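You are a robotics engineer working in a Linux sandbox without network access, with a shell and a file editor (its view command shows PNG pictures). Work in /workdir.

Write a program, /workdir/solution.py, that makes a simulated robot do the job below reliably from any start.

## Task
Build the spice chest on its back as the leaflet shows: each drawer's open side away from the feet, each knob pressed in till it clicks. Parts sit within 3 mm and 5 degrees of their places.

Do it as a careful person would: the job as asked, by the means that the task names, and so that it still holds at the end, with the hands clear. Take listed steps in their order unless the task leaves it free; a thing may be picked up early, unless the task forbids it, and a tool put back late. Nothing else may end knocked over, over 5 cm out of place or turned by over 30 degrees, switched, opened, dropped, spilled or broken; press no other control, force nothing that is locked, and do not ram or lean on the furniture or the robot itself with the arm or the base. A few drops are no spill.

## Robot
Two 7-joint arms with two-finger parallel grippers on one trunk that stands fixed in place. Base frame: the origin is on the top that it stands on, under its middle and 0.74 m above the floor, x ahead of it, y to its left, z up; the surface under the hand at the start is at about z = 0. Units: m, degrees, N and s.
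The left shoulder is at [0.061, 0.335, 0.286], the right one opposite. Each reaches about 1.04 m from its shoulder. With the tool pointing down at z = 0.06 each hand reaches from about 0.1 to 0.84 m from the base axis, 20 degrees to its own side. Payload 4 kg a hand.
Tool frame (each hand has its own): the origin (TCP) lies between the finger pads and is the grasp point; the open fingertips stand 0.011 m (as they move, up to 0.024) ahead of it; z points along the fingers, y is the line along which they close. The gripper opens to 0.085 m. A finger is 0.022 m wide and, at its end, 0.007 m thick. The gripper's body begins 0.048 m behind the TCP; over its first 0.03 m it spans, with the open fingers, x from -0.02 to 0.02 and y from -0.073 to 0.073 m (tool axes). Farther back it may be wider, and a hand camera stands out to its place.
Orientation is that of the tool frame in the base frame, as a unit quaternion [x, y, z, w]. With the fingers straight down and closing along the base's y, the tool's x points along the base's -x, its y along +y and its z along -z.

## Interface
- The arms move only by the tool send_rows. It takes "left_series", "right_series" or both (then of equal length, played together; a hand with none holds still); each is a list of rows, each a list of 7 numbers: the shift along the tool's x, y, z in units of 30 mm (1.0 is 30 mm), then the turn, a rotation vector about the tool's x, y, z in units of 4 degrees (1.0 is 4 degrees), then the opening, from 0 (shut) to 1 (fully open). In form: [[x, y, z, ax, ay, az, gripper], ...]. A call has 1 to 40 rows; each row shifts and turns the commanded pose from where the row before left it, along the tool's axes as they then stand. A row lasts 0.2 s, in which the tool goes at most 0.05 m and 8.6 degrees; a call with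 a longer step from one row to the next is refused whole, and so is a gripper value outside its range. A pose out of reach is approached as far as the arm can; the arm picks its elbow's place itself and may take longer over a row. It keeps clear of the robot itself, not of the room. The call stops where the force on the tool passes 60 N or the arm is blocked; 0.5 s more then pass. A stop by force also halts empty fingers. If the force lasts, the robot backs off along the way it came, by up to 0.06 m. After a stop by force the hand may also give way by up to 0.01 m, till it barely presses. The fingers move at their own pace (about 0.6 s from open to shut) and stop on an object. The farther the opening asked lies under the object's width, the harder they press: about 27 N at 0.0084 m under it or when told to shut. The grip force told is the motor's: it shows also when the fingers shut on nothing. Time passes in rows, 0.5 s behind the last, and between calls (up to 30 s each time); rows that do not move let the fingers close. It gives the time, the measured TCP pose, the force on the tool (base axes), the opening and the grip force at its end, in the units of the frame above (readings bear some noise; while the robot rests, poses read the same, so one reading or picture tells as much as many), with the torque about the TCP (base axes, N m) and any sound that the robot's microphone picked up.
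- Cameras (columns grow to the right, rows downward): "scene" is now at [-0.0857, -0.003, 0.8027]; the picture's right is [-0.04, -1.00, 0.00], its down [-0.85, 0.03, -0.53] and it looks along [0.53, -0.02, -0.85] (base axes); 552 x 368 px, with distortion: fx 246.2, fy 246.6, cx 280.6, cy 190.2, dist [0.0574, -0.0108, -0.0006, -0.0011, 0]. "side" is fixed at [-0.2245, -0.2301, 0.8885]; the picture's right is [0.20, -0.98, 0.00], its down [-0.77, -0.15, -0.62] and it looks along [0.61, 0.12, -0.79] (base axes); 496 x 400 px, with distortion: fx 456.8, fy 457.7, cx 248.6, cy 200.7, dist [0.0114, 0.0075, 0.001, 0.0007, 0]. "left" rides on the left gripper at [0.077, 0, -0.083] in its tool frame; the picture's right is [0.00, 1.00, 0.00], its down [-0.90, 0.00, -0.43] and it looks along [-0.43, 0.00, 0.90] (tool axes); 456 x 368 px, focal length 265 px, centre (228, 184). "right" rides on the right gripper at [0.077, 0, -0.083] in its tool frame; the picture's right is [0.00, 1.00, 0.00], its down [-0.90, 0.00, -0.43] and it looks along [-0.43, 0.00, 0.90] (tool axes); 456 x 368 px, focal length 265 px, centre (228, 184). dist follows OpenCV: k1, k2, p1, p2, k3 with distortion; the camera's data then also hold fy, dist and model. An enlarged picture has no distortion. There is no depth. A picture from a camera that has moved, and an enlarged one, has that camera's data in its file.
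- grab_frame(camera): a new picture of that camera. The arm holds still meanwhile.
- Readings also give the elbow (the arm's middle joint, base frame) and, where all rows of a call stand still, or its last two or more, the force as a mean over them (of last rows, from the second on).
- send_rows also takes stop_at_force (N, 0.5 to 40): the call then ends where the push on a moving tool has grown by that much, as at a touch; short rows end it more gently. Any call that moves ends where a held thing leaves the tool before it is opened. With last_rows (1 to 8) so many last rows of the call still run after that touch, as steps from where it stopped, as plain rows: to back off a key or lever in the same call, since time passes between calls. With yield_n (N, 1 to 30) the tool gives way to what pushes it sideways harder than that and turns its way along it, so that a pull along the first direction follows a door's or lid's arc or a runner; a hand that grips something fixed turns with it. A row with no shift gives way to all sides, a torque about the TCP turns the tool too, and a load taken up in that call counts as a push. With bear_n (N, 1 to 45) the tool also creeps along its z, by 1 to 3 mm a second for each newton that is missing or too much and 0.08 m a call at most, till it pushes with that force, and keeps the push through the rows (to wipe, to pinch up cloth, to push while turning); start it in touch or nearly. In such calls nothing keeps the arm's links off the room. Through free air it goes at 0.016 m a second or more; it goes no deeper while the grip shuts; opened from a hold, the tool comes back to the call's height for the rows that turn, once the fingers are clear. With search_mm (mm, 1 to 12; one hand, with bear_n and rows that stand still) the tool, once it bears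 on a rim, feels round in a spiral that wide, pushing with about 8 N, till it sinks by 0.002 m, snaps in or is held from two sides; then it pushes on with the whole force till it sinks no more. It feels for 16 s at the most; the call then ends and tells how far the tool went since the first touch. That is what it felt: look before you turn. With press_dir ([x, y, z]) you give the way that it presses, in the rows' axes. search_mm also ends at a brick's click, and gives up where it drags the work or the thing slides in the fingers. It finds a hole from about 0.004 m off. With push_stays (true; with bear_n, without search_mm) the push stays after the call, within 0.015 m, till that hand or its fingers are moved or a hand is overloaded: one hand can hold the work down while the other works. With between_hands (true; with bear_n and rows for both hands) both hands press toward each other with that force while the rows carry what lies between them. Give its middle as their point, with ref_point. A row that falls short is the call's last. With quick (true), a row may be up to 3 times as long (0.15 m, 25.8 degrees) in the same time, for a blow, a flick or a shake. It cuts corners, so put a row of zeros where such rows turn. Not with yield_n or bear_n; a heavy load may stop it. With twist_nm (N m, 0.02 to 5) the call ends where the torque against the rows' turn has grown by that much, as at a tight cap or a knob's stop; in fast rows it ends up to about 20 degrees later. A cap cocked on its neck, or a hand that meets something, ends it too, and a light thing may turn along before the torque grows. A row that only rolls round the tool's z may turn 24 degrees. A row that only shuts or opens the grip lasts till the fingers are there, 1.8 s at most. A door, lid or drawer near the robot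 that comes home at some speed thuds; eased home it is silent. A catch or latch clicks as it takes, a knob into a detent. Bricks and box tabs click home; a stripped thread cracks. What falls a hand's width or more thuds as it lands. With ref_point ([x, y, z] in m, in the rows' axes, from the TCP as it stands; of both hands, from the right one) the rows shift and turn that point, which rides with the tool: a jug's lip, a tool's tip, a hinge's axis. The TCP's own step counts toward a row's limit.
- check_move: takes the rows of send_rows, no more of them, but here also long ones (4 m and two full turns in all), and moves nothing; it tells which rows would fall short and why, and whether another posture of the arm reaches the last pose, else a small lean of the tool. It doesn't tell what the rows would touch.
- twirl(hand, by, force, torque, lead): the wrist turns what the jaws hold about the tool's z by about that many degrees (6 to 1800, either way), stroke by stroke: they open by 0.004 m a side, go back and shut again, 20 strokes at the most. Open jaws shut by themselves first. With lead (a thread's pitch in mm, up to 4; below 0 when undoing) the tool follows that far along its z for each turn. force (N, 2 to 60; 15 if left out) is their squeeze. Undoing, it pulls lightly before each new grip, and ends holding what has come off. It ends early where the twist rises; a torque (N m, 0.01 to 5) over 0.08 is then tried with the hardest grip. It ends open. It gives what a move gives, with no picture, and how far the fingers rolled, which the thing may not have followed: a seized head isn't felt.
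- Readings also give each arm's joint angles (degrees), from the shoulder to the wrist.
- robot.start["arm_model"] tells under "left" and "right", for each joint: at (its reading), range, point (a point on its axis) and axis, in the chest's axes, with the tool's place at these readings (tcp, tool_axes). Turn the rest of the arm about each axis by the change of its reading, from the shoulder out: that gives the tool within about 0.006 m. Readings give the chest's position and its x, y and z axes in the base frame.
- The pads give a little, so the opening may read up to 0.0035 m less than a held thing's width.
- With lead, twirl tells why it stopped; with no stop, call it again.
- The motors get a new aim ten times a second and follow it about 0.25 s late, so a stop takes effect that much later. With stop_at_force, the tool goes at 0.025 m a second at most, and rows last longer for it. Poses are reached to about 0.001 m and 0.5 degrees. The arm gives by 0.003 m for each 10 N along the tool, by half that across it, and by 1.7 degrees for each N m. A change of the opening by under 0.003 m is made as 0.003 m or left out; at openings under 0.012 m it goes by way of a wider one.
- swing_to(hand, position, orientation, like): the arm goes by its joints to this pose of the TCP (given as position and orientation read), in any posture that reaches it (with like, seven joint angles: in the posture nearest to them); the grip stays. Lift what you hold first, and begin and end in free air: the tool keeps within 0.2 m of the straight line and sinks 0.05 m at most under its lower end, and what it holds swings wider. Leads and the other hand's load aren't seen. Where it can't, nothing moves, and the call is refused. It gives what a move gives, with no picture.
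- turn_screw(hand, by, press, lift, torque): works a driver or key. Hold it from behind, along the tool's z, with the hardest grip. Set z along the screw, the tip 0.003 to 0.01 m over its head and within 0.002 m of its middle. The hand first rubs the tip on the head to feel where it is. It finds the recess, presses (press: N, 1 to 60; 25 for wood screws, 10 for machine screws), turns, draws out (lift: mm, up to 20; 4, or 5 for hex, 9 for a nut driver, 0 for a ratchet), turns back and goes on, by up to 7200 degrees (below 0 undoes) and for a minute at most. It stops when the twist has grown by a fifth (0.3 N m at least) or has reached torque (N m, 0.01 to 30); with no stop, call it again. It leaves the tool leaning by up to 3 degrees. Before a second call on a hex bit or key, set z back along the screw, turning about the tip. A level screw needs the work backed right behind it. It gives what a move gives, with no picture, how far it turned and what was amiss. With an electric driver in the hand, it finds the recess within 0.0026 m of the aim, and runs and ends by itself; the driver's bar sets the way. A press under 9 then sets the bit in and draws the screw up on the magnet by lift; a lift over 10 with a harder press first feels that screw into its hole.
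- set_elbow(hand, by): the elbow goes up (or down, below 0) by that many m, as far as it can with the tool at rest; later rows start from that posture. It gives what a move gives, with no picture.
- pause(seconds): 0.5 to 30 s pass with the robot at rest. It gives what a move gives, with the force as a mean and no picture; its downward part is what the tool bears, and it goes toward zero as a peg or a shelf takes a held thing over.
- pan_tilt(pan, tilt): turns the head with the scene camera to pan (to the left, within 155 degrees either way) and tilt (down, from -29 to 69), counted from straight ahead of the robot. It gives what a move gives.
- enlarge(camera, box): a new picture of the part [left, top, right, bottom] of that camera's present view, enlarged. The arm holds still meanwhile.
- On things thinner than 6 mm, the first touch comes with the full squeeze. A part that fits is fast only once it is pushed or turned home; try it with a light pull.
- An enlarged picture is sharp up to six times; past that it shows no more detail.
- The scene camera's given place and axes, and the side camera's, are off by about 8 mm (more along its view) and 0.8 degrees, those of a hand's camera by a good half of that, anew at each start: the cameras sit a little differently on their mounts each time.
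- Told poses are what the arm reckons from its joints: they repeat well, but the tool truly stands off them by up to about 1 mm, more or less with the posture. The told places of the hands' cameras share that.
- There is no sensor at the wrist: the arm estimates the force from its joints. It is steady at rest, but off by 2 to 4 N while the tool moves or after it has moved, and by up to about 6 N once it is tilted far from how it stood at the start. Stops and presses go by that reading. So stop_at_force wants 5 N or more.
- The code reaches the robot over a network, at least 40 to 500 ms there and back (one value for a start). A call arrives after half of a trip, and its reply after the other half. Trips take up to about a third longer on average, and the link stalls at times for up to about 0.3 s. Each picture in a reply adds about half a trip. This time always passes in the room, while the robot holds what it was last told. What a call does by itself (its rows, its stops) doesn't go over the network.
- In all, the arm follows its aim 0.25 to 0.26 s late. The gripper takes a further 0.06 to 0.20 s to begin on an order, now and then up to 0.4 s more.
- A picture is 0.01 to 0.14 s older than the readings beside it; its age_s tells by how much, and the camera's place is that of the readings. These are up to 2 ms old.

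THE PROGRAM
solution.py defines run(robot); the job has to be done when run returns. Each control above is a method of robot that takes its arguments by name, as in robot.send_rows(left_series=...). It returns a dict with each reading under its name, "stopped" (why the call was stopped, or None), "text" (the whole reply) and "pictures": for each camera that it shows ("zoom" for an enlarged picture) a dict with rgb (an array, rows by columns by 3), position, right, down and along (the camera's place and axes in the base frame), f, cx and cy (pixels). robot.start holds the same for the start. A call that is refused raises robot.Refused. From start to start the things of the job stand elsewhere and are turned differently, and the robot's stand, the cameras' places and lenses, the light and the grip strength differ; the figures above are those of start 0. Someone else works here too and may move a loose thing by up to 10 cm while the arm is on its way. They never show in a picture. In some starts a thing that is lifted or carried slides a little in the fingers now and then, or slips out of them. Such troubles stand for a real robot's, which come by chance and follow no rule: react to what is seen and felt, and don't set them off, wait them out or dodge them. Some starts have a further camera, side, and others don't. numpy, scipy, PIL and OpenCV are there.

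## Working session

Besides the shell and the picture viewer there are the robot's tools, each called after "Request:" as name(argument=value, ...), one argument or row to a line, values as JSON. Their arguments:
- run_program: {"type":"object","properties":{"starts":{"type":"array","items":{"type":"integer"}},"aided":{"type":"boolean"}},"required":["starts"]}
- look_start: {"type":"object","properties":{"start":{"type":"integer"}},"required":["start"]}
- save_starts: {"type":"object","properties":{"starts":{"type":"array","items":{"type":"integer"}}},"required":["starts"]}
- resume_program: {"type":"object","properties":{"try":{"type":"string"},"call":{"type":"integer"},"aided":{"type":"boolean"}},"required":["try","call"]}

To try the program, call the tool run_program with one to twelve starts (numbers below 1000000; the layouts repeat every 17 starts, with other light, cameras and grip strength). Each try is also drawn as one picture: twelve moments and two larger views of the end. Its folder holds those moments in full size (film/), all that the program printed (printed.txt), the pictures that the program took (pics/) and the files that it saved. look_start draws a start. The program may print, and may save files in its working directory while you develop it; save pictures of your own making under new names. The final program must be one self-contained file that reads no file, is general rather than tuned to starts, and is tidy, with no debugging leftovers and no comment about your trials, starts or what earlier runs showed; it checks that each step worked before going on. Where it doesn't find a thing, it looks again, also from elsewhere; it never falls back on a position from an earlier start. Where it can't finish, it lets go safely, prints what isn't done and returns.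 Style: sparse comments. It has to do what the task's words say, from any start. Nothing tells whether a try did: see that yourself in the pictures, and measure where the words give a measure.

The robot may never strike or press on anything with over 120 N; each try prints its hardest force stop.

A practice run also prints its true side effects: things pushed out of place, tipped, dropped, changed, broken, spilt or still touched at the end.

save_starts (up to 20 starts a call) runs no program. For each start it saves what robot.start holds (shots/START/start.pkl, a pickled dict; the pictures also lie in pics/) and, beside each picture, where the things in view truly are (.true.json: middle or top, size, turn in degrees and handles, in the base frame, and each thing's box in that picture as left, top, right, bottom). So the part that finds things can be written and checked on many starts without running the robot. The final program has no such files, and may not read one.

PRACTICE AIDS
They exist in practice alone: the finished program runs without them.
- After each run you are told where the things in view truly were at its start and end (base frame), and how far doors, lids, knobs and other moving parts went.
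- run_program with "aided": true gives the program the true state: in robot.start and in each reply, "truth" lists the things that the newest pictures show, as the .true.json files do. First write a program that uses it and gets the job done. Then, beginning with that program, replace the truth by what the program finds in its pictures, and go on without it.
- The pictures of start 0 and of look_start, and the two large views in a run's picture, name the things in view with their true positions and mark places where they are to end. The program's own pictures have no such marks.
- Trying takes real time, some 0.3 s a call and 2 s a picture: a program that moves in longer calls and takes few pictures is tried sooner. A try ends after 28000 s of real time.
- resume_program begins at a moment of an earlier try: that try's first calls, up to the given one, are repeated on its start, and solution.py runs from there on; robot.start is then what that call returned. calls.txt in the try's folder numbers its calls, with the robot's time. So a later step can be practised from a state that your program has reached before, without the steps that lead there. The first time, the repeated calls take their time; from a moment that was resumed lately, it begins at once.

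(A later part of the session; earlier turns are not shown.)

```bash
cd /workdir; cat src/h_grip.py
```

```text
# ---------------------------------------------------------------- choosing how to take a part

Grip = collections.namedtuple('Grip', 'cost T hold width opening rough', defaults=(False,))
Way = collections.namedtuple('Way', 'arm grip q stopover meeting', defaults=(None, None))
HOVER = 0.06
RELEASE = 0.007


def upright_grips(shape):
    """Grips on the top of a standing part; each with the tool's pose in the part's frame."""
    depth = 0.02 if shape in BOARDS else 0.015
    for yaw, pitch, roll, offset in itertools.product((0, 90, 180, 270), (0, 15, -15, 30, -30, 45, -45), (0, 10, -10),
                                                      (0, 0.03, -0.03, 0.05, -0.05)):
        span, width = shape.half[1::-1] * (1, 2) if yaw % 180 else shape.half[:2] * (1, 2)
        if width < 0.08 and (not offset or span > 0.08) and not (roll and (shape in BOARDS or yaw % 180)):
            sine = np.sin(np.radians(pitch))
            tip = spin('z', yaw) @ shift(0.008 * sine - offset, 0, DEPTH - depth + 0.003 * abs(sine))
            T, unrolled = (tip @ facing(0, pitch, angle) @ shift(z=-fingertip(width)) for angle in (roll, 0))
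            cost = abs(pitch) / 15 + abs(roll) / 2 + abs(offset) / 0.006 + 2 * bool(yaw % 180)
            yield Grip(cost, T, inv(unrolled), width, min(width + (0.03 if roll else 0.02), FULL_OPENING))


def knob_grips():
    """Grips on a lying knob. Those that show its peg to the camera can set it in; the rough ones only shift it."""
    across = itertools.product((48, 40, 55, 32, 15, 0, -20, -40), (0, 8, -8, 15, -15), [0])
    skewed = itertools.product((0, 15, -15, 30, -30, 45, -45), (0, 14, -14), (20, -20, 40, -40, 65, -65, 90))
    for (lean, roll, skew), flip in itertools.product(list(across) + list(skewed), (0, 180)):
        (sine, rolled, skewing), low = abs(np.sin(np.radians((lean, roll, skew)))), 0.005 * np.clip(lean / 25, -1, 1)
        ahead = (0.0084 - (0.011 - abs(low)) * sine - 0.02 * rolled) / np.cos(np.radians(lean))
        width = 0.02 + 0.012 * skewing
        if ahead > 0.0025:
            T = spin('y', 78) @ shift(0.009 * skewing ** 2) @ facing(180 + skew, -lean, roll * bool(skew))
            T = T @ shift(low, 0, min(ahead, 0.008) - fingertip(width)) @ spin('z', flip)
            rough = bool(skew or flip or lean < 30)
            cost = abs(roll) / 6 + (4 + abs(lean) / 30 + 2 * skewing if rough else abs(lean - 48) / 20)
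            yield Grip(cost, spin('z', 0 if skew else roll) @ T, inv(T), width, width + 0.014, rough)


def rescue_grips(shape):
    """Rough grips from all sides on a fallen board or drawer; a board counts as held by its upper half."""
    pad = np.array(list(itertools.product(np.linspace(-0.01, 0.01, 11), [0], np.arange(-0.001, -0.03, -0.002))))
    skin, overturns = shape.skin(0.004), [np.eye(4), about_middle(spin('y', 180))][:1 + (shape in BOARDS)]
    for jaws, angle in itertools.product((spin('z', 90), np.eye(4), spin('x', 90)), range(0, 360, 15)):
        frame = shape.bounds.T @ jaws @ spin('y', angle)
        width, X = 2 * abs(frame[:3, 1]) @ shape.half, apply(inv(frame), skin)
        if width > 0.081 or shape in BOARDS and frame[2, 2] > 0.01:
            continue
        for aside, depth in itertools.product(np.arange(-0.084, 0.085, 0.012), (0.006, 0.011, 0.018)):
            tip = frame @ shift(aside, 0, X[abs(X[:, 0] - aside) < 0.011, 2].min(initial=1) + depth)
            touching = apply(tip, pad)[shape.bounds.distance(apply(tip, pad)) < 0]
            if len(touching) > (20 if shape in BOARDS else 45):
                cost = 3 + norm(touching.mean(0) - frame[:3, 3]) / 0.04 + 60 / len(touching) + (width > 0.07)
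                for overturn, flip in itertools.product(overturns, (0, 180)):
                    T = tip @ shift(z=-fingertip(width)) @ spin('z', flip)
                    yield Grip(cost, overturn @ T, inv(T), width, min(round(width + 0.02, 3), FULL_OPENING), True)


def knob_rescue_grips():
    for turn, angle, aside, ahead, flip in itertools.product(range(0, 360, 30), range(180, 361, 15), (0, 0.005, -0.005),
                                                             (0.003, 0.007), (0, 180)):
        T = spin('y', angle) @ shift(aside, 0, ahead - fingertip(0.02)) @ spin('z', flip)
        yield Grip(5 + abs(angle - 282) / 20 - ahead / 0.004, spin('z', turn) @ T, inv(T), 0.02, 0.034, True)


@functools.lru_cache(None)
def grips_of(shape, rescue=False):
    if shape is KNOB:
        grips = knob_rescue_grips() if rescue else knob_grips()
    else:
        grips = rescue_grips(shape) if rescue else upright_grips(shape)
    return sorted(grips, key=lambda grip: grip.cost)


def lowest(shape, T):
    return shape.bounds.moved(T).corners()[:, 2].min()


def lift_of(thing):
    return 0.045 if thing.shape is KNOB else max(0.12 - lowest(thing.shape, thing.T), 0.05)


def alike(shape, T):
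    """The poses in which the part looks the same."""
    turns = range(0, 360, 15) if shape is KNOB else (0, 180) if shape in BOARDS[1:] else (0,)
    return [T @ spin('z', turn) for turn in turns]


def hands_apart(one, other):
    """The room between two hands, each given by its pose and opening."""
    a, b = hand_spheres(one[1]), hand_spheres(other[1])
    return (norm(apply(one[0], a[:, :3])[:, None] - apply(other[0], b[:, :3]), axis=2) - a[:, 3:4] - b[:, 3] - b[:, 4]).min()


class Planner(Surveyor):
    def reachable(self, arm, thing, pairs, left_out=()):
        """For each pair of a pose of the part and a grip, the posture from which to take it, or None."""
        found, lift = [None] * len(pairs), lift_of(thing) * (self.other(arm).held is not thing)
        for opening in {grip.opening for _, grip in pairs}:
            chosen = [i for i, (_, grip) in enumerate(pairs) if grip.opening == opening]
            tools = [pairs[i][0] @ pairs[i][1].T for i in chosen]
            paths = [[T @ shift(z=-HOVER), T @ shift(z=-HOVER / 2), T, raised(T, lift / 2), raised(T, lift)] for T in tools]
            for i, Q in zip(chosen, self.postures(arm, paths, opening, left_out)):
                found[i] = None if Q is None else Q[0]
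        return found

    def open_grips(self, thing):
        """The rescue grips for which the hand has room: the best ones, and unlike each other."""
        grips, boxes = grips_of(thing.shape, True), [box for box in self.boxes() if box.distance(thing.middle) < 0.3]
        tools, free = thing.T @ np.array([grip.T for grip in grips]), []
        for width, opening in {(grip.width, grip.opening) for grip in grips}:
            chosen = np.flatnonzero((tools[:, 2, 2] < -0.35) & [grip.width == width for grip in grips])
            tips = [(x, y * (width / 2 + 0.004), fingertip(width)) for x in (-0.011, 0.011) for y in (-1, 1)]
            chosen = chosen[apply_each(tools[chosen], np.array(tips))[..., 2].min(1) > 0.0012]
            hand = hand_spheres(opening)
            X = apply_each(tools[chosen], hand[:, :3])
            room = np.min([X[..., 2] + 0.001] + [box.distance(X) for box in boxes], axis=0)
            free += list(chosen[(room - hand[:, 3] - hand[:, 4] * self.busy.caution).min(1) > 0])
        kept = []
        for i in sorted(free, key=lambda i: grips[i].cost + 4 * tools[i, 2, 2]):
            if len(kept) < 100 and (norm((tools[kept] - tools[i])[:, :3] * (1, 1, 1, 20), axis=(1, 2)) > 0.4).all():
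                kept.append(i)
        return [grips[i]._replace(cost=grips[i].cost + 4 + 4 * tools[i, 2, 2]) for i in kept]

    def picks(self, thing, rescue=False):
        """The ways to take the part, the best first; grips like those that have failed come last."""
        grips, picks = self.open_grips(thing) if rescue else grips_of(thing.shape), []
        T = lying(*thing.T[:2, 3], heading(-thing.T[:3, 2])) if thing.shape is KNOB and not rescue else thing.T
        for arm in [arm for arm in self.arms if not arm.held]:
            for grip, q in zip(grips, self.reachable(arm, thing, [(T, grip) for grip in grips])):
                failures = sum(max(np.divide(gap(grip.T, other), (0.02, 20))) < 1 for other in thing.failures)
                if q is not None:
                    picks.append((grip.cost + strain(q) + 0.5 * (arm is not self.busy) + 2 * failures, Way(arm, grip, q)))
        return sorted(picks, key=lambda pick: pick[0])

    def shortfall(self, thing, tool, width, most):
        """How far above its place the hand has to let go of the part for want of room, or None if too far."""
        hand, rises = hand_spheres(width + RELEASE), np.arange(0, most, 0.002)
        X = apply(tool, hand[:, :3]) + rises[:, None, None] * (0, 0, 1)
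        boxes = [box for box in self.boxes(thing) if box.distance(tool[:3, 3]) < 0.4]
        room = np.min([X[..., 2]] + [box.distance(X) for box in boxes], axis=0) - hand[:, 3] - hand[:, 4]
        return next((rise for rise, least in zip(rises, room.min(1)) if least > 0), None)

    def landings(self, arm, thing, hold, width, goals):
        """The goals to which the part so held can be brought: cost, goal, and the posture above it."""
        options = []
        for goal in goals:
            T, level = goal @ inv(hold), lowest(thing.shape, goal)
            rise = self.shortfall(thing, T, width, 0.034 if thing.shape is not KNOB and level > FLOOR / 2 else 0.005)
            if rise is not None:
                above = (0.165 if thing.shape is KNOB else 0.13) - level
                options.append((rise, goal, [raised(T, above), raised(T, (above + rise) / 2), raised(T, rise)]))
        paths = self.postures(arm, [path for _, _, path in options], width + RELEASE, (thing,)) if options else []
        return sorted(((rise / 0.01 + strain(Q[0]) + 0.1 * abs(Q[0, 6]) + 0.3 * abs(Q[0, 4]), goal, Q[0])
                       for (rise, goal, _), Q in zip(options, paths) if Q is not None), key=lambda each: each[0])

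    def direct(self, thing, picks, goals):
        """The best pick that can also be landed at one of the goals: its cost, the way and the goal."""
        best, landings = (np.inf, None, None), {}
        for cost, way in picks:
            if cost < best[0]:
                key = way.arm, way.grip.hold.tobytes()
                if key not in landings:
                    landings[key] = self.landings(way.arm, thing, way.grip.hold, way.grip.width, goals)
                for extra, goal, _ in landings[key][:1]:
                    best = min(best, (cost + extra, way, goal), key=lambda each: each[0])
        return best

    def free_places(self, thing, tilt=0):
        """The roomiest poses in which the part stands, or lies on its side, within the ground that the kit covers."""
        T = lying(0, 0, 0) if thing.shape is KNOB else about_middle(spin('x', tilt))
        T = raised(T, -lowest(thing.shape, T) * bool(tilt))
        spots = [(x, y) for x in np.arange(0.15, 0.7, 0.025) for y in np.arange(-0.45, 0.6, 0.025)
                 if cv2.pointPolygonTest(self.ground, (x, y), True) > 0.01]
        places = np.array([(x, y, yaw) for x, y in spots for yaw in range(0, 360, 30)])
        poses = rigids(Rotation.from_euler('z', places[:, 2:], degrees=True), places * (1, 1, 0)) @ T
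        X = apply_each(poses, thing.shape.skin(0.05))
        room = np.min([box.distance(X) for box in self.boxes(thing)]
                      + [norm((X - arm.base)[..., :2], axis=2) - 0.12 for arm in self.arms], axis=(0, 2))
        kept = []
        for i in np.argsort(0.1 * norm(poses[:, :3, 3] - self.chest.middle, axis=1) - np.minimum(room, 0.07)):
            if room[i] > 0.02 and len(kept) < 64 and (norm((places[kept] - places[i]) / (0.08, 0.08, 45), axis=1) > 1).all():
                kept.append(i)
        return list(poses[kept])

    def stopovers(self, thing, goals):
        """Poses on the top from which the part can be brought to a goal with a good grip."""
        poses = self.free_places(thing)
        usable = np.zeros(len(poses), bool)
        for arm, grip in itertools.product(self.arms, grips_of(thing.shape)[:3]):
            if poses and self.landings(arm, thing, grip.hold, grip.width, goals):
                postures = self.reachable(arm, thing, [(T, grip) for T in poses], (thing,))
                usable |= [q is not None and strain(q) < 0.3 for q in postures]
        return [T for T, good in zip(poses, usable) if good] or poses

    def meeting(self, thing, giver, grip):
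        """The posture in which a hand with this grip best offers the part to the other hand, with its cost."""
        taker, best, first = self.other(giver), (np.inf, None), inv(grip.hold)
        seconds = [second for second in grips_of(thing.shape) if all(
            hands_apart((first, grip.width + RELEASE), (second.T @ shift(z=-back), second.opening)) > 0.008 for back in (0, 0.03))]
        poses = rigids(Rotation.random(6000, CHANCE), CHANCE.uniform((0.3, -0.15, 0.2), (0.65, 0.2, 0.4), (6000, 3)))
        for second in seconds[:3]:
            tools = poses @ first, poses @ second.T
            ease = np.min([T[:, :3, 2] @ (0.3, -0.6 * arm.side, -0.75) for arm, T in zip((giver, taker), tools)], axis=0)
            paths = [[[T @ shift(z=-HOVER), T] for T in each[np.argsort(-ease)[:80]]] for each in tools]
            offers = self.postures(giver, paths[0], grip.width + RELEASE, (thing,), apply(grip.hold, thing.shape.skin()))
            for P, Q in zip(offers, self.postures(taker, paths[1], second.opening, (thing,))):
                if P is not None and Q is not None and second.cost / 3 + strain(P[1]) + strain(Q[1]) < best[0]:
                    if taker.room(Q, second.opening, [], giver.spheres(P[1], False)).min() > 0.03:
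                        best = (second.cost / 3 + strain(P[1]) + strain(Q[1]), P[1])
        return best

    def plan(self, thing, goals):
        """How to take the part, and a stopover on the top or a change of hands if that is wanted for a better grip."""
        stopovers, held = None, any(arm.held is thing for arm in self.arms)
        for caution, rescue in itertools.product((1.0, 0.5, 0.15), (False,) if held else (False, True)[int(thing.fallen):]):
            for arm in self.arms:
                arm.caution = caution
            picks = self.picks(thing, rescue)
            cost, way, _ = self.direct(thing, [pick for pick in picks if thing.known and not pick[1].grip.rough], goals)
            if way and cost < min(picks[0][0] + 6, 9):
                return way
            stopovers = stopovers or self.stopovers(thing, goals)
            other_cost, other, stopover = self.direct(thing, picks[:40 if rescue else None], stopovers)
            if other and (not way or other_cost < cost - 2 and not thing.relaid):
                return other._replace(stopover=stopover)
            if way:
                return way
            best = (np.inf, None)
            for cost, way in picks[:30 * (rescue and thing.shape is not KNOB)]:
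                if cost < best[0] - 2:
                    extra, q = self.meeting(thing, way.arm, way.grip)
                    best = min(best, (cost + extra, way._replace(meeting=q)), key=lambda each: each[0])
            if best[0] < np.inf:
                return best[1]
        raise Trouble(f'no hand can take a {thing.shape.name} to its place')
```

```bash
cd /workdir; cat src/i_build.py; cat tail_dev.py
```

```text
# ---------------------------------------------------------------- handling a part

PEG = 0.009
STEM = 0.016
PECKS = np.array([(0, 0), (0, 0), (1, 0), (-1, 0), (0, 1), (0, -1), (2, 0), (-2, 0)])
ON_CARCASS = (0.01, 0.01, 0.0005, 0.001, 0.001, 0.2)


class Handler(Planner):
    def held_boxes(self):
        return [box for arm in self.arms if arm.held for box in arm.held.boxes()]

    def gauge_hold(self, arm, views):
        """Measures how the part sits in the fingers, in which it may have slid and turned."""
        shape, centre, boxes = arm.held.shape, shift(z=fingertip(arm.opening) - 0.01), self.boxes()
        if shape is KNOB:
            shape, doubt, spans, blur = PINCHED_KNOB, (0.002, 0.0005, 0.002, 0.01, 0.1, 0.001), (0.006, 0.006, 30), 0.0005
        else:
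            turns = 0.012 + 0.02 * abs(arm.hold[1, :3]) - 0.008 * abs(arm.hold[1, [1, 2, 0]])
            doubt, spans, blur = np.r_[0.003, 0.003, 0.003, turns], (0.02, 0.02, 20), 0.0015
        T, share = fit(shape, arm.T @ arm.hold, views, boxes, 0.002, doubt, slack=0.0005)
        first = share
        if share < 0.85:
            slides = np.array(list(itertools.product(*[np.linspace(-span, span, 21) for span in spans])))
            slides = rigids(Rotation.from_euler('y', slides[:, 2:], degrees=True), slides[:, [0, 2, 1]] * (1, 0, 1))
            other = sharpest(shape, arm.T @ centre @ slides @ inv(centre) @ arm.hold, views, boxes, blur)
            other = fit(shape, other, views, boxes, 2 * blur, doubt, slack=0.0005)
            T, share = other if other[1] > share + 0.12 else (T, share)
        self.log('hold', len(views), share, untwist(inv(arm.T @ arm.hold) @ T) * (1000, 1000, 1000, 57, 57, 57), first)
        if share > 0.45:
            arm.hold, arm.held.T = inv(arm.T) @ T, T
        return share

    def sight(self, arm, thing):
        """Measures the part from where the hand hovers, and forgets it if it is not there."""
        shape, boxes, giver = thing.shape, self.boxes(thing), self.other(arm)
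        view = self.look(arm.name, shape.bounds.moved(thing.T).corners(0.02))
        if thing.fallen:
            T, share = fit(shape, thing.T, [view], boxes, 0.003, np.multiply(FREE, 0.3), slack=0.0008)
        elif shape is KNOB:
            knobs = [knob for knob in find_knobs([view], boxes) if norm(knob.middle - thing.middle) < 0.02]
            T, share = (knobs[0].T, 1.0) if knobs else (thing.T, 0.0)
        else:
            T, share = settle(shape, levelled(thing.T, thing.T[2, 3]), [view], boxes, 0.006)
        empty = emptiness(shape, T, [view], boxes)[0]
        self.log('sight', share, empty, untwist(inv(thing.T) @ T) * (1000, 1000, 1000, 57, 57, 57))
        if share > 0.45 + empty:
            thing.T = T
            giver.hold = inv(giver.T) @ T
        elif giver.held is not thing:
            self.forget(thing)
            raise Trouble(f'a {shape.name} is not where it was')

    def pick(self, thing, arm, grip, q):
        """Takes the part from where it is, be that the other hand; False if it stands otherwise than planned for."""
        self.travel(arm, q, grip.opening)
        self.follow(arm, [], rest=1)
        planned, giver = thing.T, self.other(arm)
        self.sight(arm, thing)
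        distance, angle = gap(planned, thing.T)
        if distance > 0.005 or angle > 8:
            return False
        T = thing.T @ grip.T
        thing.failures.append(grip.T)
        self.centre(arm, T @ shift(z=-0.035), (0, 0, 0.035))
        self.feel(arm, T)
        if gap(arm.T, T)[0] < 0.003:
            self.open(arm, 0)
        self.log('grip', arm.opening, grip.width, untwist(inv(T) @ arm.T) * (1000, 1000, 1000, 57, 57, 57))
        if not -0.004 - 0.005 * grip.rough < arm.opening - grip.width < 0.003:
            self.open(arm, grip.opening)
            self.move(arm, T @ shift(z=-HOVER))
            if giver.held is not thing:
                self.forget(thing)
            raise Trouble(f'the {arm.name} hand did not get hold of a {thing.shape.name}')
        thing.failures.pop()
        lift = lift_of(thing)
        arm.held, arm.hold = thing, grip.hold
        if giver.held is thing:
            self.let_go(giver)
            self.move(giver, giver.T @ shift(z=-HOVER))
        else:
            self.move(arm, raised(T, lift))
        return True

    def let_go(self, arm):
        arm.held = None
        self.open(arm, arm.opening + RELEASE + 0.002)

    def land(self, arm, goals):
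        """Brings the held part above the best of the goals, and returns that."""
        landings = self.landings(arm, arm.held, arm.hold, arm.opening, goals)
        if not landings:
            raise NoWay(f'the {arm.name} hand cannot bring the {arm.held.shape.name} to its place')
        self.travel(arm, landings[0][2])
        self.follow(arm, [], rest=1)
        return landings[0][1]

    def watch(self, arm):
        """The camera that sees the held part from the side: the other hand's, brought there, or else the head's."""
        thing, camera = arm.held, self.cameras['scene']
        watcher = self.face(thing, (1, -1), 0.02, 55, 0.36, [self.other(arm)])
        self.busy = arm
        return watcher.name if watcher else camera.name

    def set_down(self, arm, goals):
        thing, goal = arm.held, self.land(arm, goals)
        if thing.shape in BOARDS and goal[2, 2] > 0.9:
            side = self.watch(arm)
            views = [self.look(arm.name), self.look(side, thing.shape.bounds.moved(thing.T).corners(0.03))]
            self.gauge_hold(arm, views[:1 + (side != 'scene')])
        T = goal @ inv(arm.hold)
        self.move(arm, raised(T, 0.025))
        self.sink(arm, T[2, 3] - 0.002, 6, 0.002)
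        self.log('set down', (arm.T[:3, 3] - T[:3, 3]) * 1000, arm.force)
        self.let_go(arm)
        thing.T, thing.relaid = goal, True
        self.move(arm, arm.T @ shift(z=-0.04))

    def put_aside(self, arm):
        """Leaves the held part on a free place, or failing that where it is."""
        thing = arm.held
        self.move(arm, raised(arm.T, max(0.125 - lowest(thing.shape, thing.T), 0)))
        for tilt in (0, 90, -90):
            with contextlib.suppress(NoWay):
                return self.set_down(arm, self.free_places(thing, tilt))
        self.sink(arm, arm.T[2, 3] - min(lowest(thing.shape, thing.T), arm.lowest(arm.q[None])), 6)
        self.let_go(arm)
        self.forget(thing)

    def withdraw(self):
        """Empties both hands and takes them up, clear of anything that may have fallen."""
        for arm in sorted(self.arms, key=lambda each: bool(each.held)):
            for _ in range(2):
                with contextlib.suppress(Trouble):
                    if arm.held:
                        self.put_aside(arm)
                    if not self.other(arm).held:
                        self.move(arm, raised(arm.T, max(0.22 - arm.lowest(arm.q[None]), 0)))
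                    break


# ---------------------------------------------------------------- building

class Builder(Handler):
    def see_chest(self, view):
        boxes = self.boxes(self.chest) + self.held_boxes()
        T = slide(CARCASS, levelled(self.chest.T), [view], boxes, 0.006, 2)
        T, share = fit(CARCASS, T, [view], boxes, 0.002, ON_CARCASS)
        self.log('chest', share, T)
        return T if share > 0.55 else None

    def gauge_chest(self, view):
        """Measures the carcass as this camera sees it; what is in it goes along."""
        T = self.see_chest(view)
        if T is None:
            self.doubted.append(self.chest)
            raise Trouble('the carcass is not where it was')
        self.place_chest(T)

    def side_view(self, name, thing):
        """A picture of the part and the carcass, its camera's place made to agree with the carcass."""
        view = self.look(name, np.vstack([each.shape.bounds.moved(each.T).corners(0.012) for each in (thing, self.chest)]))
        T = self.see_chest(view)
        if T is not None:
            view.told = self.chest.T @ inv(T) @ view.told
        return [view] * (T is not None)

    def gauge(self, arm, side):
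        """Measures the carcass and the held part, with the help of a camera at the side if there is one."""
        view = self.look(arm.name)
        self.gauge_chest(view)
        return self.gauge_hold(arm, [view] + (self.side_view(side, arm.held) if side else []))

    def enter(self, arm, level, bevel, depth):
        """Sinks by depth below the level at which the part meets the rim, pushing harder once the bevel leads it."""
        for force in (6, 11):
            self.sink(arm, level - depth, force, 0.001)
            self.log('down', '', (arm.T[2, 3] - level) * 1000, arm.force)
            if not 0.65 * depth > level - arm.T[2, 3] > bevel:
                break
        return level - arm.T[2, 3] > 0.6 * depth

    def slide_in(self, arm, seat):
        """Lowers the held board or drawer into its place, trying a little aside where it catches on the rim."""
        thing, side = arm.held, None
        for n, peck in enumerate(PECKS):
            home = lambda: self.chest.T @ seat @ shift(*0.0009 * peck) @ inv(arm.hold)
            if not side and (n or thing.shape in BOARDS or self.gauge(arm, None) < 0.7):
                side = self.watch(arm)
                self.gauge(arm, side)
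            self.move(arm, raised(home(), DEPTH + 0.009))
            self.follow(arm, [], rest=1)
            self.gauge(arm, side)
            T = home()
            self.centre(arm, raised(T, DEPTH + 0.006), arm.hold[:3, 3])
            self.log('above', arm, seat)
            if self.enter(arm, T[2, 3] + DEPTH, 0.002, 0.009):
                if side:
                    self.gauge(arm, side)
                if gap(T, home())[1] < 1.2 and abs(T[2, 3] - home()[2, 3]) < 0.003:
                    rise = self.shortfall(thing, T, arm.opening, 0.04) or -0.002
                    for force in (10, 12):
                        if arm.T[2, 3] > T[2, 3] + max(rise, 0) + 0.002:
                            self.sink(arm, T[2, 3] + rise, force)
                            self.log('down', '', rise, (arm.T[:3, 3] - T[:3, 3]) * 1000, arm.force)
                    return side
            self.move(arm, raised(arm.T, T[2, 3] + DEPTH + 0.035 - arm.T[2, 3]))
            self.follow(arm, [], rest=1)
            if side:
                self.gauge(arm, side)
        raise Trouble(f'the {thing.shape.name} does not go in')

    def is_home(self, arm, thing, seat, side):
        """Whether the pictures show the board or drawer down in its place."""
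        view, T = self.look(arm.name), self.chest.T @ seat
        self.gauge_chest(view)
        views = [view] + (self.side_view(side, Thing(thing.shape, T)) if side else [])
        T, share = fit(thing.shape, self.chest.T @ seat, views, self.boxes(thing), 0.002,
                       (0.001, 0.001, 0.002, 0.003, 0.02, 0.01), slack=0.0007)
        self.log('home', share, untwist(inv(self.chest.T @ seat) @ T) * (1000, 1000, 1000, 57, 57, 57))
        return share > 0.55 and max(np.divide(gap(self.chest.T @ seat, T), (0.0025, 2))) < 1

    def sight_hole(self, hole, view):
        """The camera's place and its line of sight to the middle of the hole."""
        boxes = [box for knob in self.fitted(KNOB) for box in knob.boxes()] + self.held_boxes()
        T = slide(HOLE, hole, [view], boxes, 0.006, 0)
        T, share = fit(HOLE, T, [view], boxes, 0.0015, (0.005, 0.005, 0.001, 1e-5, 1e-5, 1e-5), slack=0.0003)
        self.log('hole', share, (T[:3, 3] - hole[:3, 3]) * 1000)
        if share < 0.6:
            self.doubted.append(self.chest)
            raise Trouble('a hole is not where it should be')
        return view.T[:3, 3], unit(apply(T, (0, 0, DEPTH)) - view.T[:3, 3])

    def locate_hole(self, hole, sights):
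        """Where the lines of sight meet, near the level of the drawers' fronts."""
        weights = [np.eye(3) - np.outer(way, way) for _, way in sights] + [np.diag((0, 0, 0.03))]
        points = [eye for eye, _ in sights] + [(0, 0, RIM)]
        mouth = np.linalg.solve(sum(weights), sum(W @ point for W, point in zip(weights, points)))
        self.log('mouth', mouth * 1000)
        return rigid(hole[:3, :3], mouth - (0, 0, DEPTH))

    def peg_in(self, arm, seat):
        """Sets the held knob's peg in its hole; returns the knob's place as found."""
        hole = self.chest.T @ seat @ shift(z=-DEPTH - STEM)
        close = lambda T, shape: shape.bounds.moved(T).corners(0.005)
        self.gauge_hold(arm, [self.look(arm.name, close(arm.held.T, KNOB))])
        steep = self.sight_hole(hole, self.look(arm.name, close(hole, HOLE)))
        hole = self.locate_hole(hole, [steep])
        home = lambda: hole @ shift(z=DEPTH + STEM) @ inv(arm.hold)
        for peck in PECKS:
            self.move(arm, raised(home(), PEG + 0.007))
            self.follow(arm, [], rest=1)
            view = self.look(arm.name, np.vstack([close(hole, HOLE), close(arm.held.T, KNOB)]))
            self.gauge_hold(arm, [view])
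            hole = self.locate_hole(hole, [steep, self.sight_hole(hole, view)])
            T = shift(*apply(spin('z', heading(steep[1])), (*0.0012 * peck, 0))) @ home()
            self.centre(arm, raised(T, PEG + 0.003), apply(arm.hold, (0, 0, -STEM - PEG)))
            self.log('above', arm, seat)
            if self.enter(arm, T[2, 3] + PEG, 0.0006, 0.007):
                return inv(self.chest.T) @ hole @ shift(z=DEPTH + STEM)
        raise Trouble('a knob does not find its hole')

    def thumb(self, spot, travel, force):
        """Presses on the spot with shut fingertips; returns how high they came to rest."""
        poses = [shift(*spot) @ facing(yaw) @ shift(z=-fingertip(0) - 0.02) for yaw in range(0, 360, 30)]
        arm = self.visit(poses, opening=0.0)
        if arm is None:
            raise Trouble('no hand can press there')
        T = shift(*spot) @ facing(heading(-arm.T[:3, 0])) @ shift(z=-fingertip(0))
        self.centre(arm, raised(T, 0.008), (0, 0, fingertip(0)))
        self.sink(arm, T[2, 3] - travel, force, 0.001)
        height = arm.T[2, 3] - fingertip(0)
        self.log('thumb', (arm.T[:3, 3] - T[:3, 3]) * 1000, arm.force, self.heard)
        self.move(arm, raised(T, 0.04))
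        return height

    def click(self, knob, seat):
        """Presses a knob that stands in its hole till it clicks."""
        top = apply(self.chest.T @ seat, (0, 0, 0.007))
        for force in (25, 32, 40):
            if self.heard.rfind('snap') <= self.heard.rfind('pop'):
                self.thumb(top, 0.012, force)
        return self.heard.rfind('snap') > self.heard.rfind('pop')

    def insert(self, arm, seat):
        thing, self.heard = arm.held, ''
        seat = inv(self.chest.T) @ self.land(arm, alike(thing.shape, self.chest.T @ seat))
        if thing.shape is KNOB:
            seat = self.peg_in(arm, seat)
        else:
            side = self.slide_in(arm, seat)
        self.let_go(arm)
        self.move(arm, raised(arm.T, max(0.06, 0.16 - arm.T[2, 3])))
        home = False
        try:
            home = self.click(thing, seat) if thing.shape is KNOB else self.is_home(arm, thing, seat, side)
        finally:
            if not home:
                self.forget(thing)
        if home:
            thing.seat, thing.T = seat, self.chest.T @ seat
        self.log('done', arm, seat)

    def fitted(self, *shapes):
        return [thing for thing in self.things if thing.shape in shapes and thing.seat is not None]

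    def filled(self, shape, seat):
        return any(norm((thing.seat - seat)[:3, 3]) < 0.01 for thing in self.fitted(shape))

    def push_home(self, thing, seat):
        """Deals with a part that is in its place already, or part way in; False if it is not."""
        for goal in alike(thing.shape, self.chest.T @ seat) if thing.known else ():
            foot, angle = apply(inv(goal), thing.T[:3, 3]), gap(goal, thing.T)[1]
            self.log('push', foot * 1000, angle)
            if norm(foot[:2]) < 0.0025 and foot[2] < 0.002 and angle < (8 if thing.shape is KNOB else 2):
                thing.seat, thing.T = inv(self.chest.T) @ goal, goal
                return True
            if thing.shape is not KNOB and norm(foot[:2]) < 0.004 and foot[2] < 0.06 and angle < 6 and self.pushes < 4:
                ends = apply(thing.T, [(side * (thing.shape.half[0] - 0.02), 0, DEPTH) for side in (-1, 1)])
                spot = max(ends, key=lambda end: end[2]) if angle > 0.7 else ends.mean(0)
                self.pushes += 1
                self.thumb(spot, min(spot[2] - RIM + 0.002, np.ptp(ends[:, 2]) + 0.003 + (angle <= 0.7)), 18)
                self.forget(thing)
                return True
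        return False

    def advance(self, shape, seat):
        """Does the next thing that brings such a part nearer to its place."""
        distance = lambda thing: norm(thing.middle - apply(self.chest.T @ seat, (0, 0, 0)))
        thing = min(self.loose(shape), key=lambda each: (not each.fallen, not each.relaid, distance(each)))
        if not thing.known and not thing.fallen:
            return self.tell_drawer(thing) if shape in DRAWERS else self.tell_shelves(thing.middle)
        if not any(arm.held for arm in self.arms) and self.push_home(thing, seat):
            return
        way = self.plan(thing, alike(shape, self.chest.T @ seat))
        self.log('plan', shape.name, way.arm.name, way.grip.cost, way.arm.caution,
                 'stopover' * (way.stopover is not None), 'meeting' * (way.meeting is not None))
        if self.pick(thing, way.arm, way.grip, way.q):
            if way.meeting is not None:
                self.travel(way.arm, way.meeting)
                self.gauge_hold(way.arm, [self.look(way.arm.name)])
            elif way.stopover is not None:
                self.set_down(way.arm, [way.stopover])
            else:
                self.insert(way.arm, seat)

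    def install(self, shape, seat):
        troubles, self.pushes = [], 0
        for _ in range(40):
            if self.filled(shape, seat) or len(troubles) > 9:
                break
            while self.doubted:
                self.review(self.doubted.pop().middle, shape)
            self.hunt(shape, lambda: self.loose(shape) and not (self.lost and self.missing(shape)))
            try:
                self.advance(shape, seat)
            except Trouble as trouble:
                self.log('TROUBLE', trouble)
                troubles.append(trouble)
                self.withdraw()
        if not self.filled(shape, seat):
            raise Trouble(f'a {shape.name} is not in its place' + ''.join(f': {last}' for last in troubles[-1:]))

    def build(self):
        self.take_stock()
        self.finish(0)

    def finish(self, first, last=None):
        knobs = [(KNOB, seat @ shift(x, 0, DEPTH + STEM)) for shape, seat in STEPS for x in shape.holes]
        for n, (shape, seat) in list(enumerate(STEPS + knobs))[first:last]:
            self.log('step', n)
            self.install(shape, seat)
        for arm in self.arms:
            self.park(arm)


import io, os, pickle, sys, traceback
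np.set_printoptions(suppress=True, linewidth=200, precision=2)
SHAPES = {s.name: s for s in (CARCASS, EASEL, KNOB, RACK, BLOCK) + BOARDS + DRAWERS}
class Spy:
    def __init__(s, robot):
        s._r = robot; s.start = dict(robot.start); s.Refused = robot.Refused; s.n = 0; s.last = robot.start
    def __getattr__(s, name):
        def f(**a):
            s.n += 1
            try: reply = getattr(s._r, name)(**a)
            except s.Refused as e:
                s.n -= 1; note('REFUSED', name, str(e)[:200]); raise
            if 'clock' in reply: s.last = reply
            if reply.get('stopped') or reply.get('heard'): note('  call', s.n, name, brief(reply['text']))
            return reply
        return f
LOG = open('log.txt', 'w')
def note(*a): print(*a, file=LOG, flush=True)
def brief(text): return ' '.join(l for l in text.split('\n') if not l.startswith(('left_', 'right_', 'chest', 'head', 'clock', 'left joints', 'right joints'))).replace('; the commanded pose is now the measured one', '')[:300]
def tellT(shape, T): return ((Thing(shape, T).middle * 1000).round(0).tolist(), round(heading(T[:3, 0])), round(np.degrees(np.arccos(np.clip(T[2, 2], -1, 1)))))
def setting(name, default=None): return open('/workdir/' + name).read().strip() if os.path.exists('/workdir/' + name) else default
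class Dev(Builder):
    def finish(s, first, last=None): return super().finish(first, int(setting('dev_last', 99)))
    views = []; states = {}; reviews = []
    def look(s, *a, **k):
        v = super().look(*a, **k); s.views.append((s.robot.n, v)); return v
    def truth(s, camera):
        tr = s.robot.grab_frame(camera=camera)['truth']; return tr['things'] if isinstance(tr, dict) else tr
    def state(s):
        return dict(things=[(t.shape.name, {k: v for k, v in t.__dict__.items() if k != 'shape'}) for t in s.things], cameras={n: dict(c.__dict__) for n, c in s.cameras.items()},
                    ground=getattr(s, 'ground', None), n=s.robot.n, grips=[a.grip for a in s.arms], busy=s.arms.index(s.busy))
    def log(s, what, *a):
        aided = 'truth' in s.robot.start
        if what == 'review': s.reviews.append((s.robot.n, a, s.state()))
        if what == 'step': s.states[a[0]] = pickle.dumps(s.state()); pickle.dump(s.states, open('states.pkl', 'wb'))
        if what in ('above', 'done'):
            if not aided or not os.path.exists('/workdir/dev_truth'): return
            arm, seat = a
            tr = s.truth(arm.name)
            ch = [t for t in tr if 'carcass' in t['name']]
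            if not ch: return
            C = flat(*ch[0]['centre'][:2], ch[0]['yaw']); P = C @ seat
            tr = [t for t in tr if 'carcass' not in t['name']]
            t = max(tr, key=lambda t: t['centre'][2] - 5 * norm(np.array(t['centre'][:2]) - P[:2, 3]))
            a = (t['name'], apply(inv(P), t['centre']) * 1000, (t['yaw'] - heading(P[:3, 0]) + 90) % 180 - 90, t.get('tilt'))
        if what == 'seek':
            a = (a[0].name, tellT(a[0], a[1])) + a[2:]
        if what in ('review', 'TROUBLE') and aided and s.lost:
            a += ('lost', [(t.shape.name, tellT(t.shape, t.T)) for t in s.lost])
            if what == 'review': a += tuple((t['name'], t['centre'], t['yaw'], t.get('tilt')) for t in s.truth('scene') if any(x.shape.name in t['name'] for x in s.lost))
        if what == 'chest': a = (a[0], a[1][:3, 3] * 1000, heading(a[1][:3, 0]))
        if what == 'down': a = a[1:]
        note(f'[{s.robot.n} {s.robot.last["clock"]:.0f}s]', what, *[round(float(x), 4) if isinstance(x, (float, np.floating)) else x for x in a])
def run(robot):
    spy = Spy(robot); resumed = robot.start['clock'] > 1
    if resumed:
        folder, step = open('/workdir/dev_resume').read().split()[:2]
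        st = pickle.loads(pickle.load(open(f'/workdir/runs/{folder}/states.pkl', 'rb'))[int(step)])
        spy.start['pictures'] = {n: dict(f=1, cx=0, cy=0, rgb=np.zeros((2, 2, 3))) for n in st['cameras']}
    b = Dev(spy)
    try:
        if resumed:
            for n, c in st['cameras'].items(): b.cameras[n].__dict__.update(c)
            for name, d in st['things']:
                t = Thing(SHAPES[name], d['T']); t.__dict__.update(d); t.known = t.known or (t.shape not in DRAWERS and 'failures' not in d); b.things.append(t)
            b.easel, b.chest = b.things[:2]; b.unknown = []; b.ground = st['ground']; spy.n = st['n']; b.busy = b.arms[st['busy']]
            for arm, g in zip(b.arms, st['grips']): arm.grip = g
            if os.path.exists('/workdir/dev_hook.py'): exec(open('/workdir/dev_hook.py').read(), globals(), locals())
            b.finish(int(step))
        else:
            b.build()
    except Exception:
        traceback.print_exc(file=LOG); print(traceback.format_exc()[-200:])
    note('calibration', [(untwist(c.mount) * (1000, 1000, 1000, 57, 57, 57)).round(2) for c in b.cameras.values()])
    pack = lambda k, x: cv2.imencode('.png', np.ascontiguousarray(x))[1] if k == 'rgb' else cv2.imencode('.png', (x * 5000).astype(np.uint16))[1] if k == 'clear' else x
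    out = {'views': [(t, {k: pack(k, x) for k, x in v.__dict__.items() if k not in ('image', 'camera', 'fingers')}, v.camera.name, [(b_.T, b_.half) for b_ in v.fingers]) for t, v in b.views]}
    out['reviews'] = b.reviews
    out['cameras'] = {n: c.__dict__ for n, c in b.cameras.items()}
    out['things'] = [(t.shape.name, t.T, t.seat) for t in b.things]
    pickle.dump(out, open('views.pkl', 'wb'))
    print('clock', b.robot.last['clock'], 'calls', b.robot.n, 'pictures', len(b.views))
```

```bash
cd /workdir; cat vv.py; cat br.sh lg.sh; ls runs | tail -12; cat t_seek.py
```

```text
from core import *
import pickle,glob,sys,time
from PIL import Image
def loadv(path):
    d=pickle.load(open(path+'/views.pkl','rb')); cams={}
    for n,c in d['cameras'].items():
        cams[n]=Camera.__new__(Camera); cams[n].__dict__.update(c)
    views=[]
    for tag,vd,name,fing in d['views']:
        v=View.__new__(View); v.__dict__.update(vd); v.rgb=cv2.imdecode(vd['rgb'],-1); v.clear=cv2.imdecode(vd['open'],-1).astype(np.float32)*9 if 'open' in vd else cv2.imdecode(vd['clear'],-1).astype(np.float32)/5000
        v.image=cv2.GaussianBlur(v.rgb.astype(np.float32),(0,0),0.7); v.camera=cams[name]; v.fingers=[Box(*b) for b in fing]; v.tag=tag
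        views.append(v)
    return d,cams,views
def overlay(v,items,boxes=(),k=2,reach=0.0005,shade=True):
    im=(v.rgb*(.6+.4*v.mask()[...,None]) if shade else v.rgb).astype(np.uint8); im=cv2.resize(im,None,fx=k,fy=k,interpolation=cv2.INTER_CUBIC)
    for shape,T in items:
        o=observe(shape,T,v,boxes,reach)
        if o is None: continue
        px=v.project(apply(T,o[0])); e=abs(((px-o[1])*o[2]).sum(1)); sl=max(0.8,0.0003*v.f/norm(v.T[:3,3]-T[:3,3]))
        for p,ok,ee in zip(px,o[3],e):
            cv2.circle(im,tuple(((p+.5)*k-.5).round().astype(int)),1,(0,255,0) if ok and ee<sl else (255,0,255) if ok else (0,0,255),-1)
    return im
def sheet(ims,cols,path='/tmp/m.png'):
    h=max(i.shape[0] for i in ims); w=max(i.shape[1] for i in ims); rows=-(-len(ims)//cols)
    out=np.zeros((rows*h,cols*w,3),np.uint8)
    for n,i in enumerate(ims): out[n//cols*h:n//cols*h+i.shape[0],n%cols*w:n%cols*w+i.shape[1]]=i
    Image.fromarray(out).save(path)
import json,os
def truth_of(start):
    out={}
    for f in glob.glob(f'/workdir/shots/{start%17}/pics/*.true.json'):
        for t in json.load(open(f))['things']: out[(t['name'],tuple(t['centre']))]=t
    return list(out.values())
SH={s.name: s for s in (CARCASS, EASEL, KNOB, RACK, BLOCK) + BOARDS + DRAWERS}
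def things_of(d):
    out=[]
    for n,T,seat in d['things']:
        t=Thing(SH[n],T); t.seat=seat; out.append(t)
    return out
def wire(im,v,shape,T,col=(0,255,255),k=1):
    for box in shape.boxes:
        c=v.project(box.moved(T).corners())
        for i in range(8):
            for j in (1,2,4):
                if not i&j: cv2.line(im,tuple((c[i]*k).round().astype(int)),tuple((c[i|j]*k).round().astype(int)),col,1)
    return im
def tell(shape,T):
    th=Thing(shape,T); return (th.middle*1000).round(0).tolist(), round(heading(T[:3,0])), round(np.degrees(np.arccos(np.clip(T[2,2],-1,1))))
#!/bin/bash
# br.sh folder: only the notable lines
python3 - "$@" <<'P'
import sys,re
for f in sys.argv[1:]:
    L=open(f'/workdir/runs/{f}/log.txt').read().split('\n'); print('==',f); pecks=0; out=[]
    for l in L:
        m=re.match(r'\[(\d+) (\d+)s\] (\w+) ?(.*)',l)
        if not m:
            if l.strip() and not l.startswith(('  call','calib')) and not re.match(r' *[~^]',l): print(l[:170])
            elif re.search('thud|pop|blocked|60 N|REFUSED|fell short',l): print(l[:120])
            continue
        n,t,w,r=m.groups(); nums=[float(x) for x in re.findall(r'-?\d+\.?\d*(?:e-?\d+)?',r)]
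        show=w in('TROUBLE','review','seek') or w=='plan' and ('stopover' in r or 'meeting' in r or ' 1.0 ' not in r+' ' )
        show|= w=='hold' and (nums[1]<.62 or max(map(abs,nums[2:5]))>3.5) or w=='chest' and nums[0]<.7 or w=='home' and (nums[0]<.65 or max(map(abs,nums[1:4]))>1.7) or w=='sight' and (nums[0]<.6 or nums[1]>.1 or max(map(abs,nums[2:4]))>4) or w=='hole' and nums[0]<.8 or w=='retrace' and ('False' in r or nums[0]<.5) or w=='thumb' and 'snap' not in r
        if w=='step': step=r; pecks=0
        if w=='near': last=r
        if w=='down': pecks+=1
        if w=='step' or w=='done': pass
        if w=='down' and 'step' in dir():
            z=nums[0]
            if '[' not in r.split(' [')[0] and len(nums)==4 and z>(-4.2 if int(step)>8 else -5.4): show=True
        if show: print(f'{n}/{step if "step" in dir() else ""}',w,r[:150])
    print('last',[l for l in L if l.startswith('[')][-1][:80])
P
#!/bin/bash
# lg.sh folder [pattern]: condensed log
grep -v "^ *[~^]" /workdir/runs/$1/log.txt | sed 's/stopped in row/row/; s/: the force on the tool changed.*//; s/turned walnut//' | grep -E "${2:-.}" | cut -c1-${3:-150}
018_start3
018_start5
018_start6
019_start0
020_start0
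020_start3
020_start5
020_start6
021_start2
021_start4
021_start7
021_start8
from vv import *
np.set_printoptions(suppress=True,precision=1,linewidth=200)
def world(folder,k):
    d,cams,views=loadv('runs/'+folder); n,(centre,name),st=d['reviews'][k]
    s=Builder.__new__(Builder); s.things=[]; s.lost=[]; s.arms=[]
    for nm,dd in st['things']:
        t=Thing(SH[nm],dd['T']); t.__dict__.update(dd); s.things.append(t)
    s.easel,s.chest=s.things[:2]; vs=[v for v in views if v.tag<=n][-5:]
    s.log=lambda w,*a: print(w,*([a[0].name,tell(a[0],a[1]),*np.round(a[2:5],2),a[5]] if w=='seek' else a))
    return s,vs,centre,SH[name]
if __name__=='__main__':
    s,vs,centre,shape=world(sys.argv[1],int(sys.argv[2])); n=len(s.things)
    for rep in range(3):
        del s.things[n:]; t0=time.time(); s.seek(shape,vs,centre)
    print(time.time()-t0)
    T=s.things[-1].T; th=s.things[:n]
    ims=[wire(v.rgb.copy(),v,shape,T) for v in vs[:4]]
    for v in vs[:4]:
        cl=Clues(v,shape.colour,th); ims.append(np.dstack([(cl.patches>0)*200,(cl.distances.min(0)==0)*255,(cl.patches<0)*90]).astype(np.uint8))
    sheet(ims,4)
```

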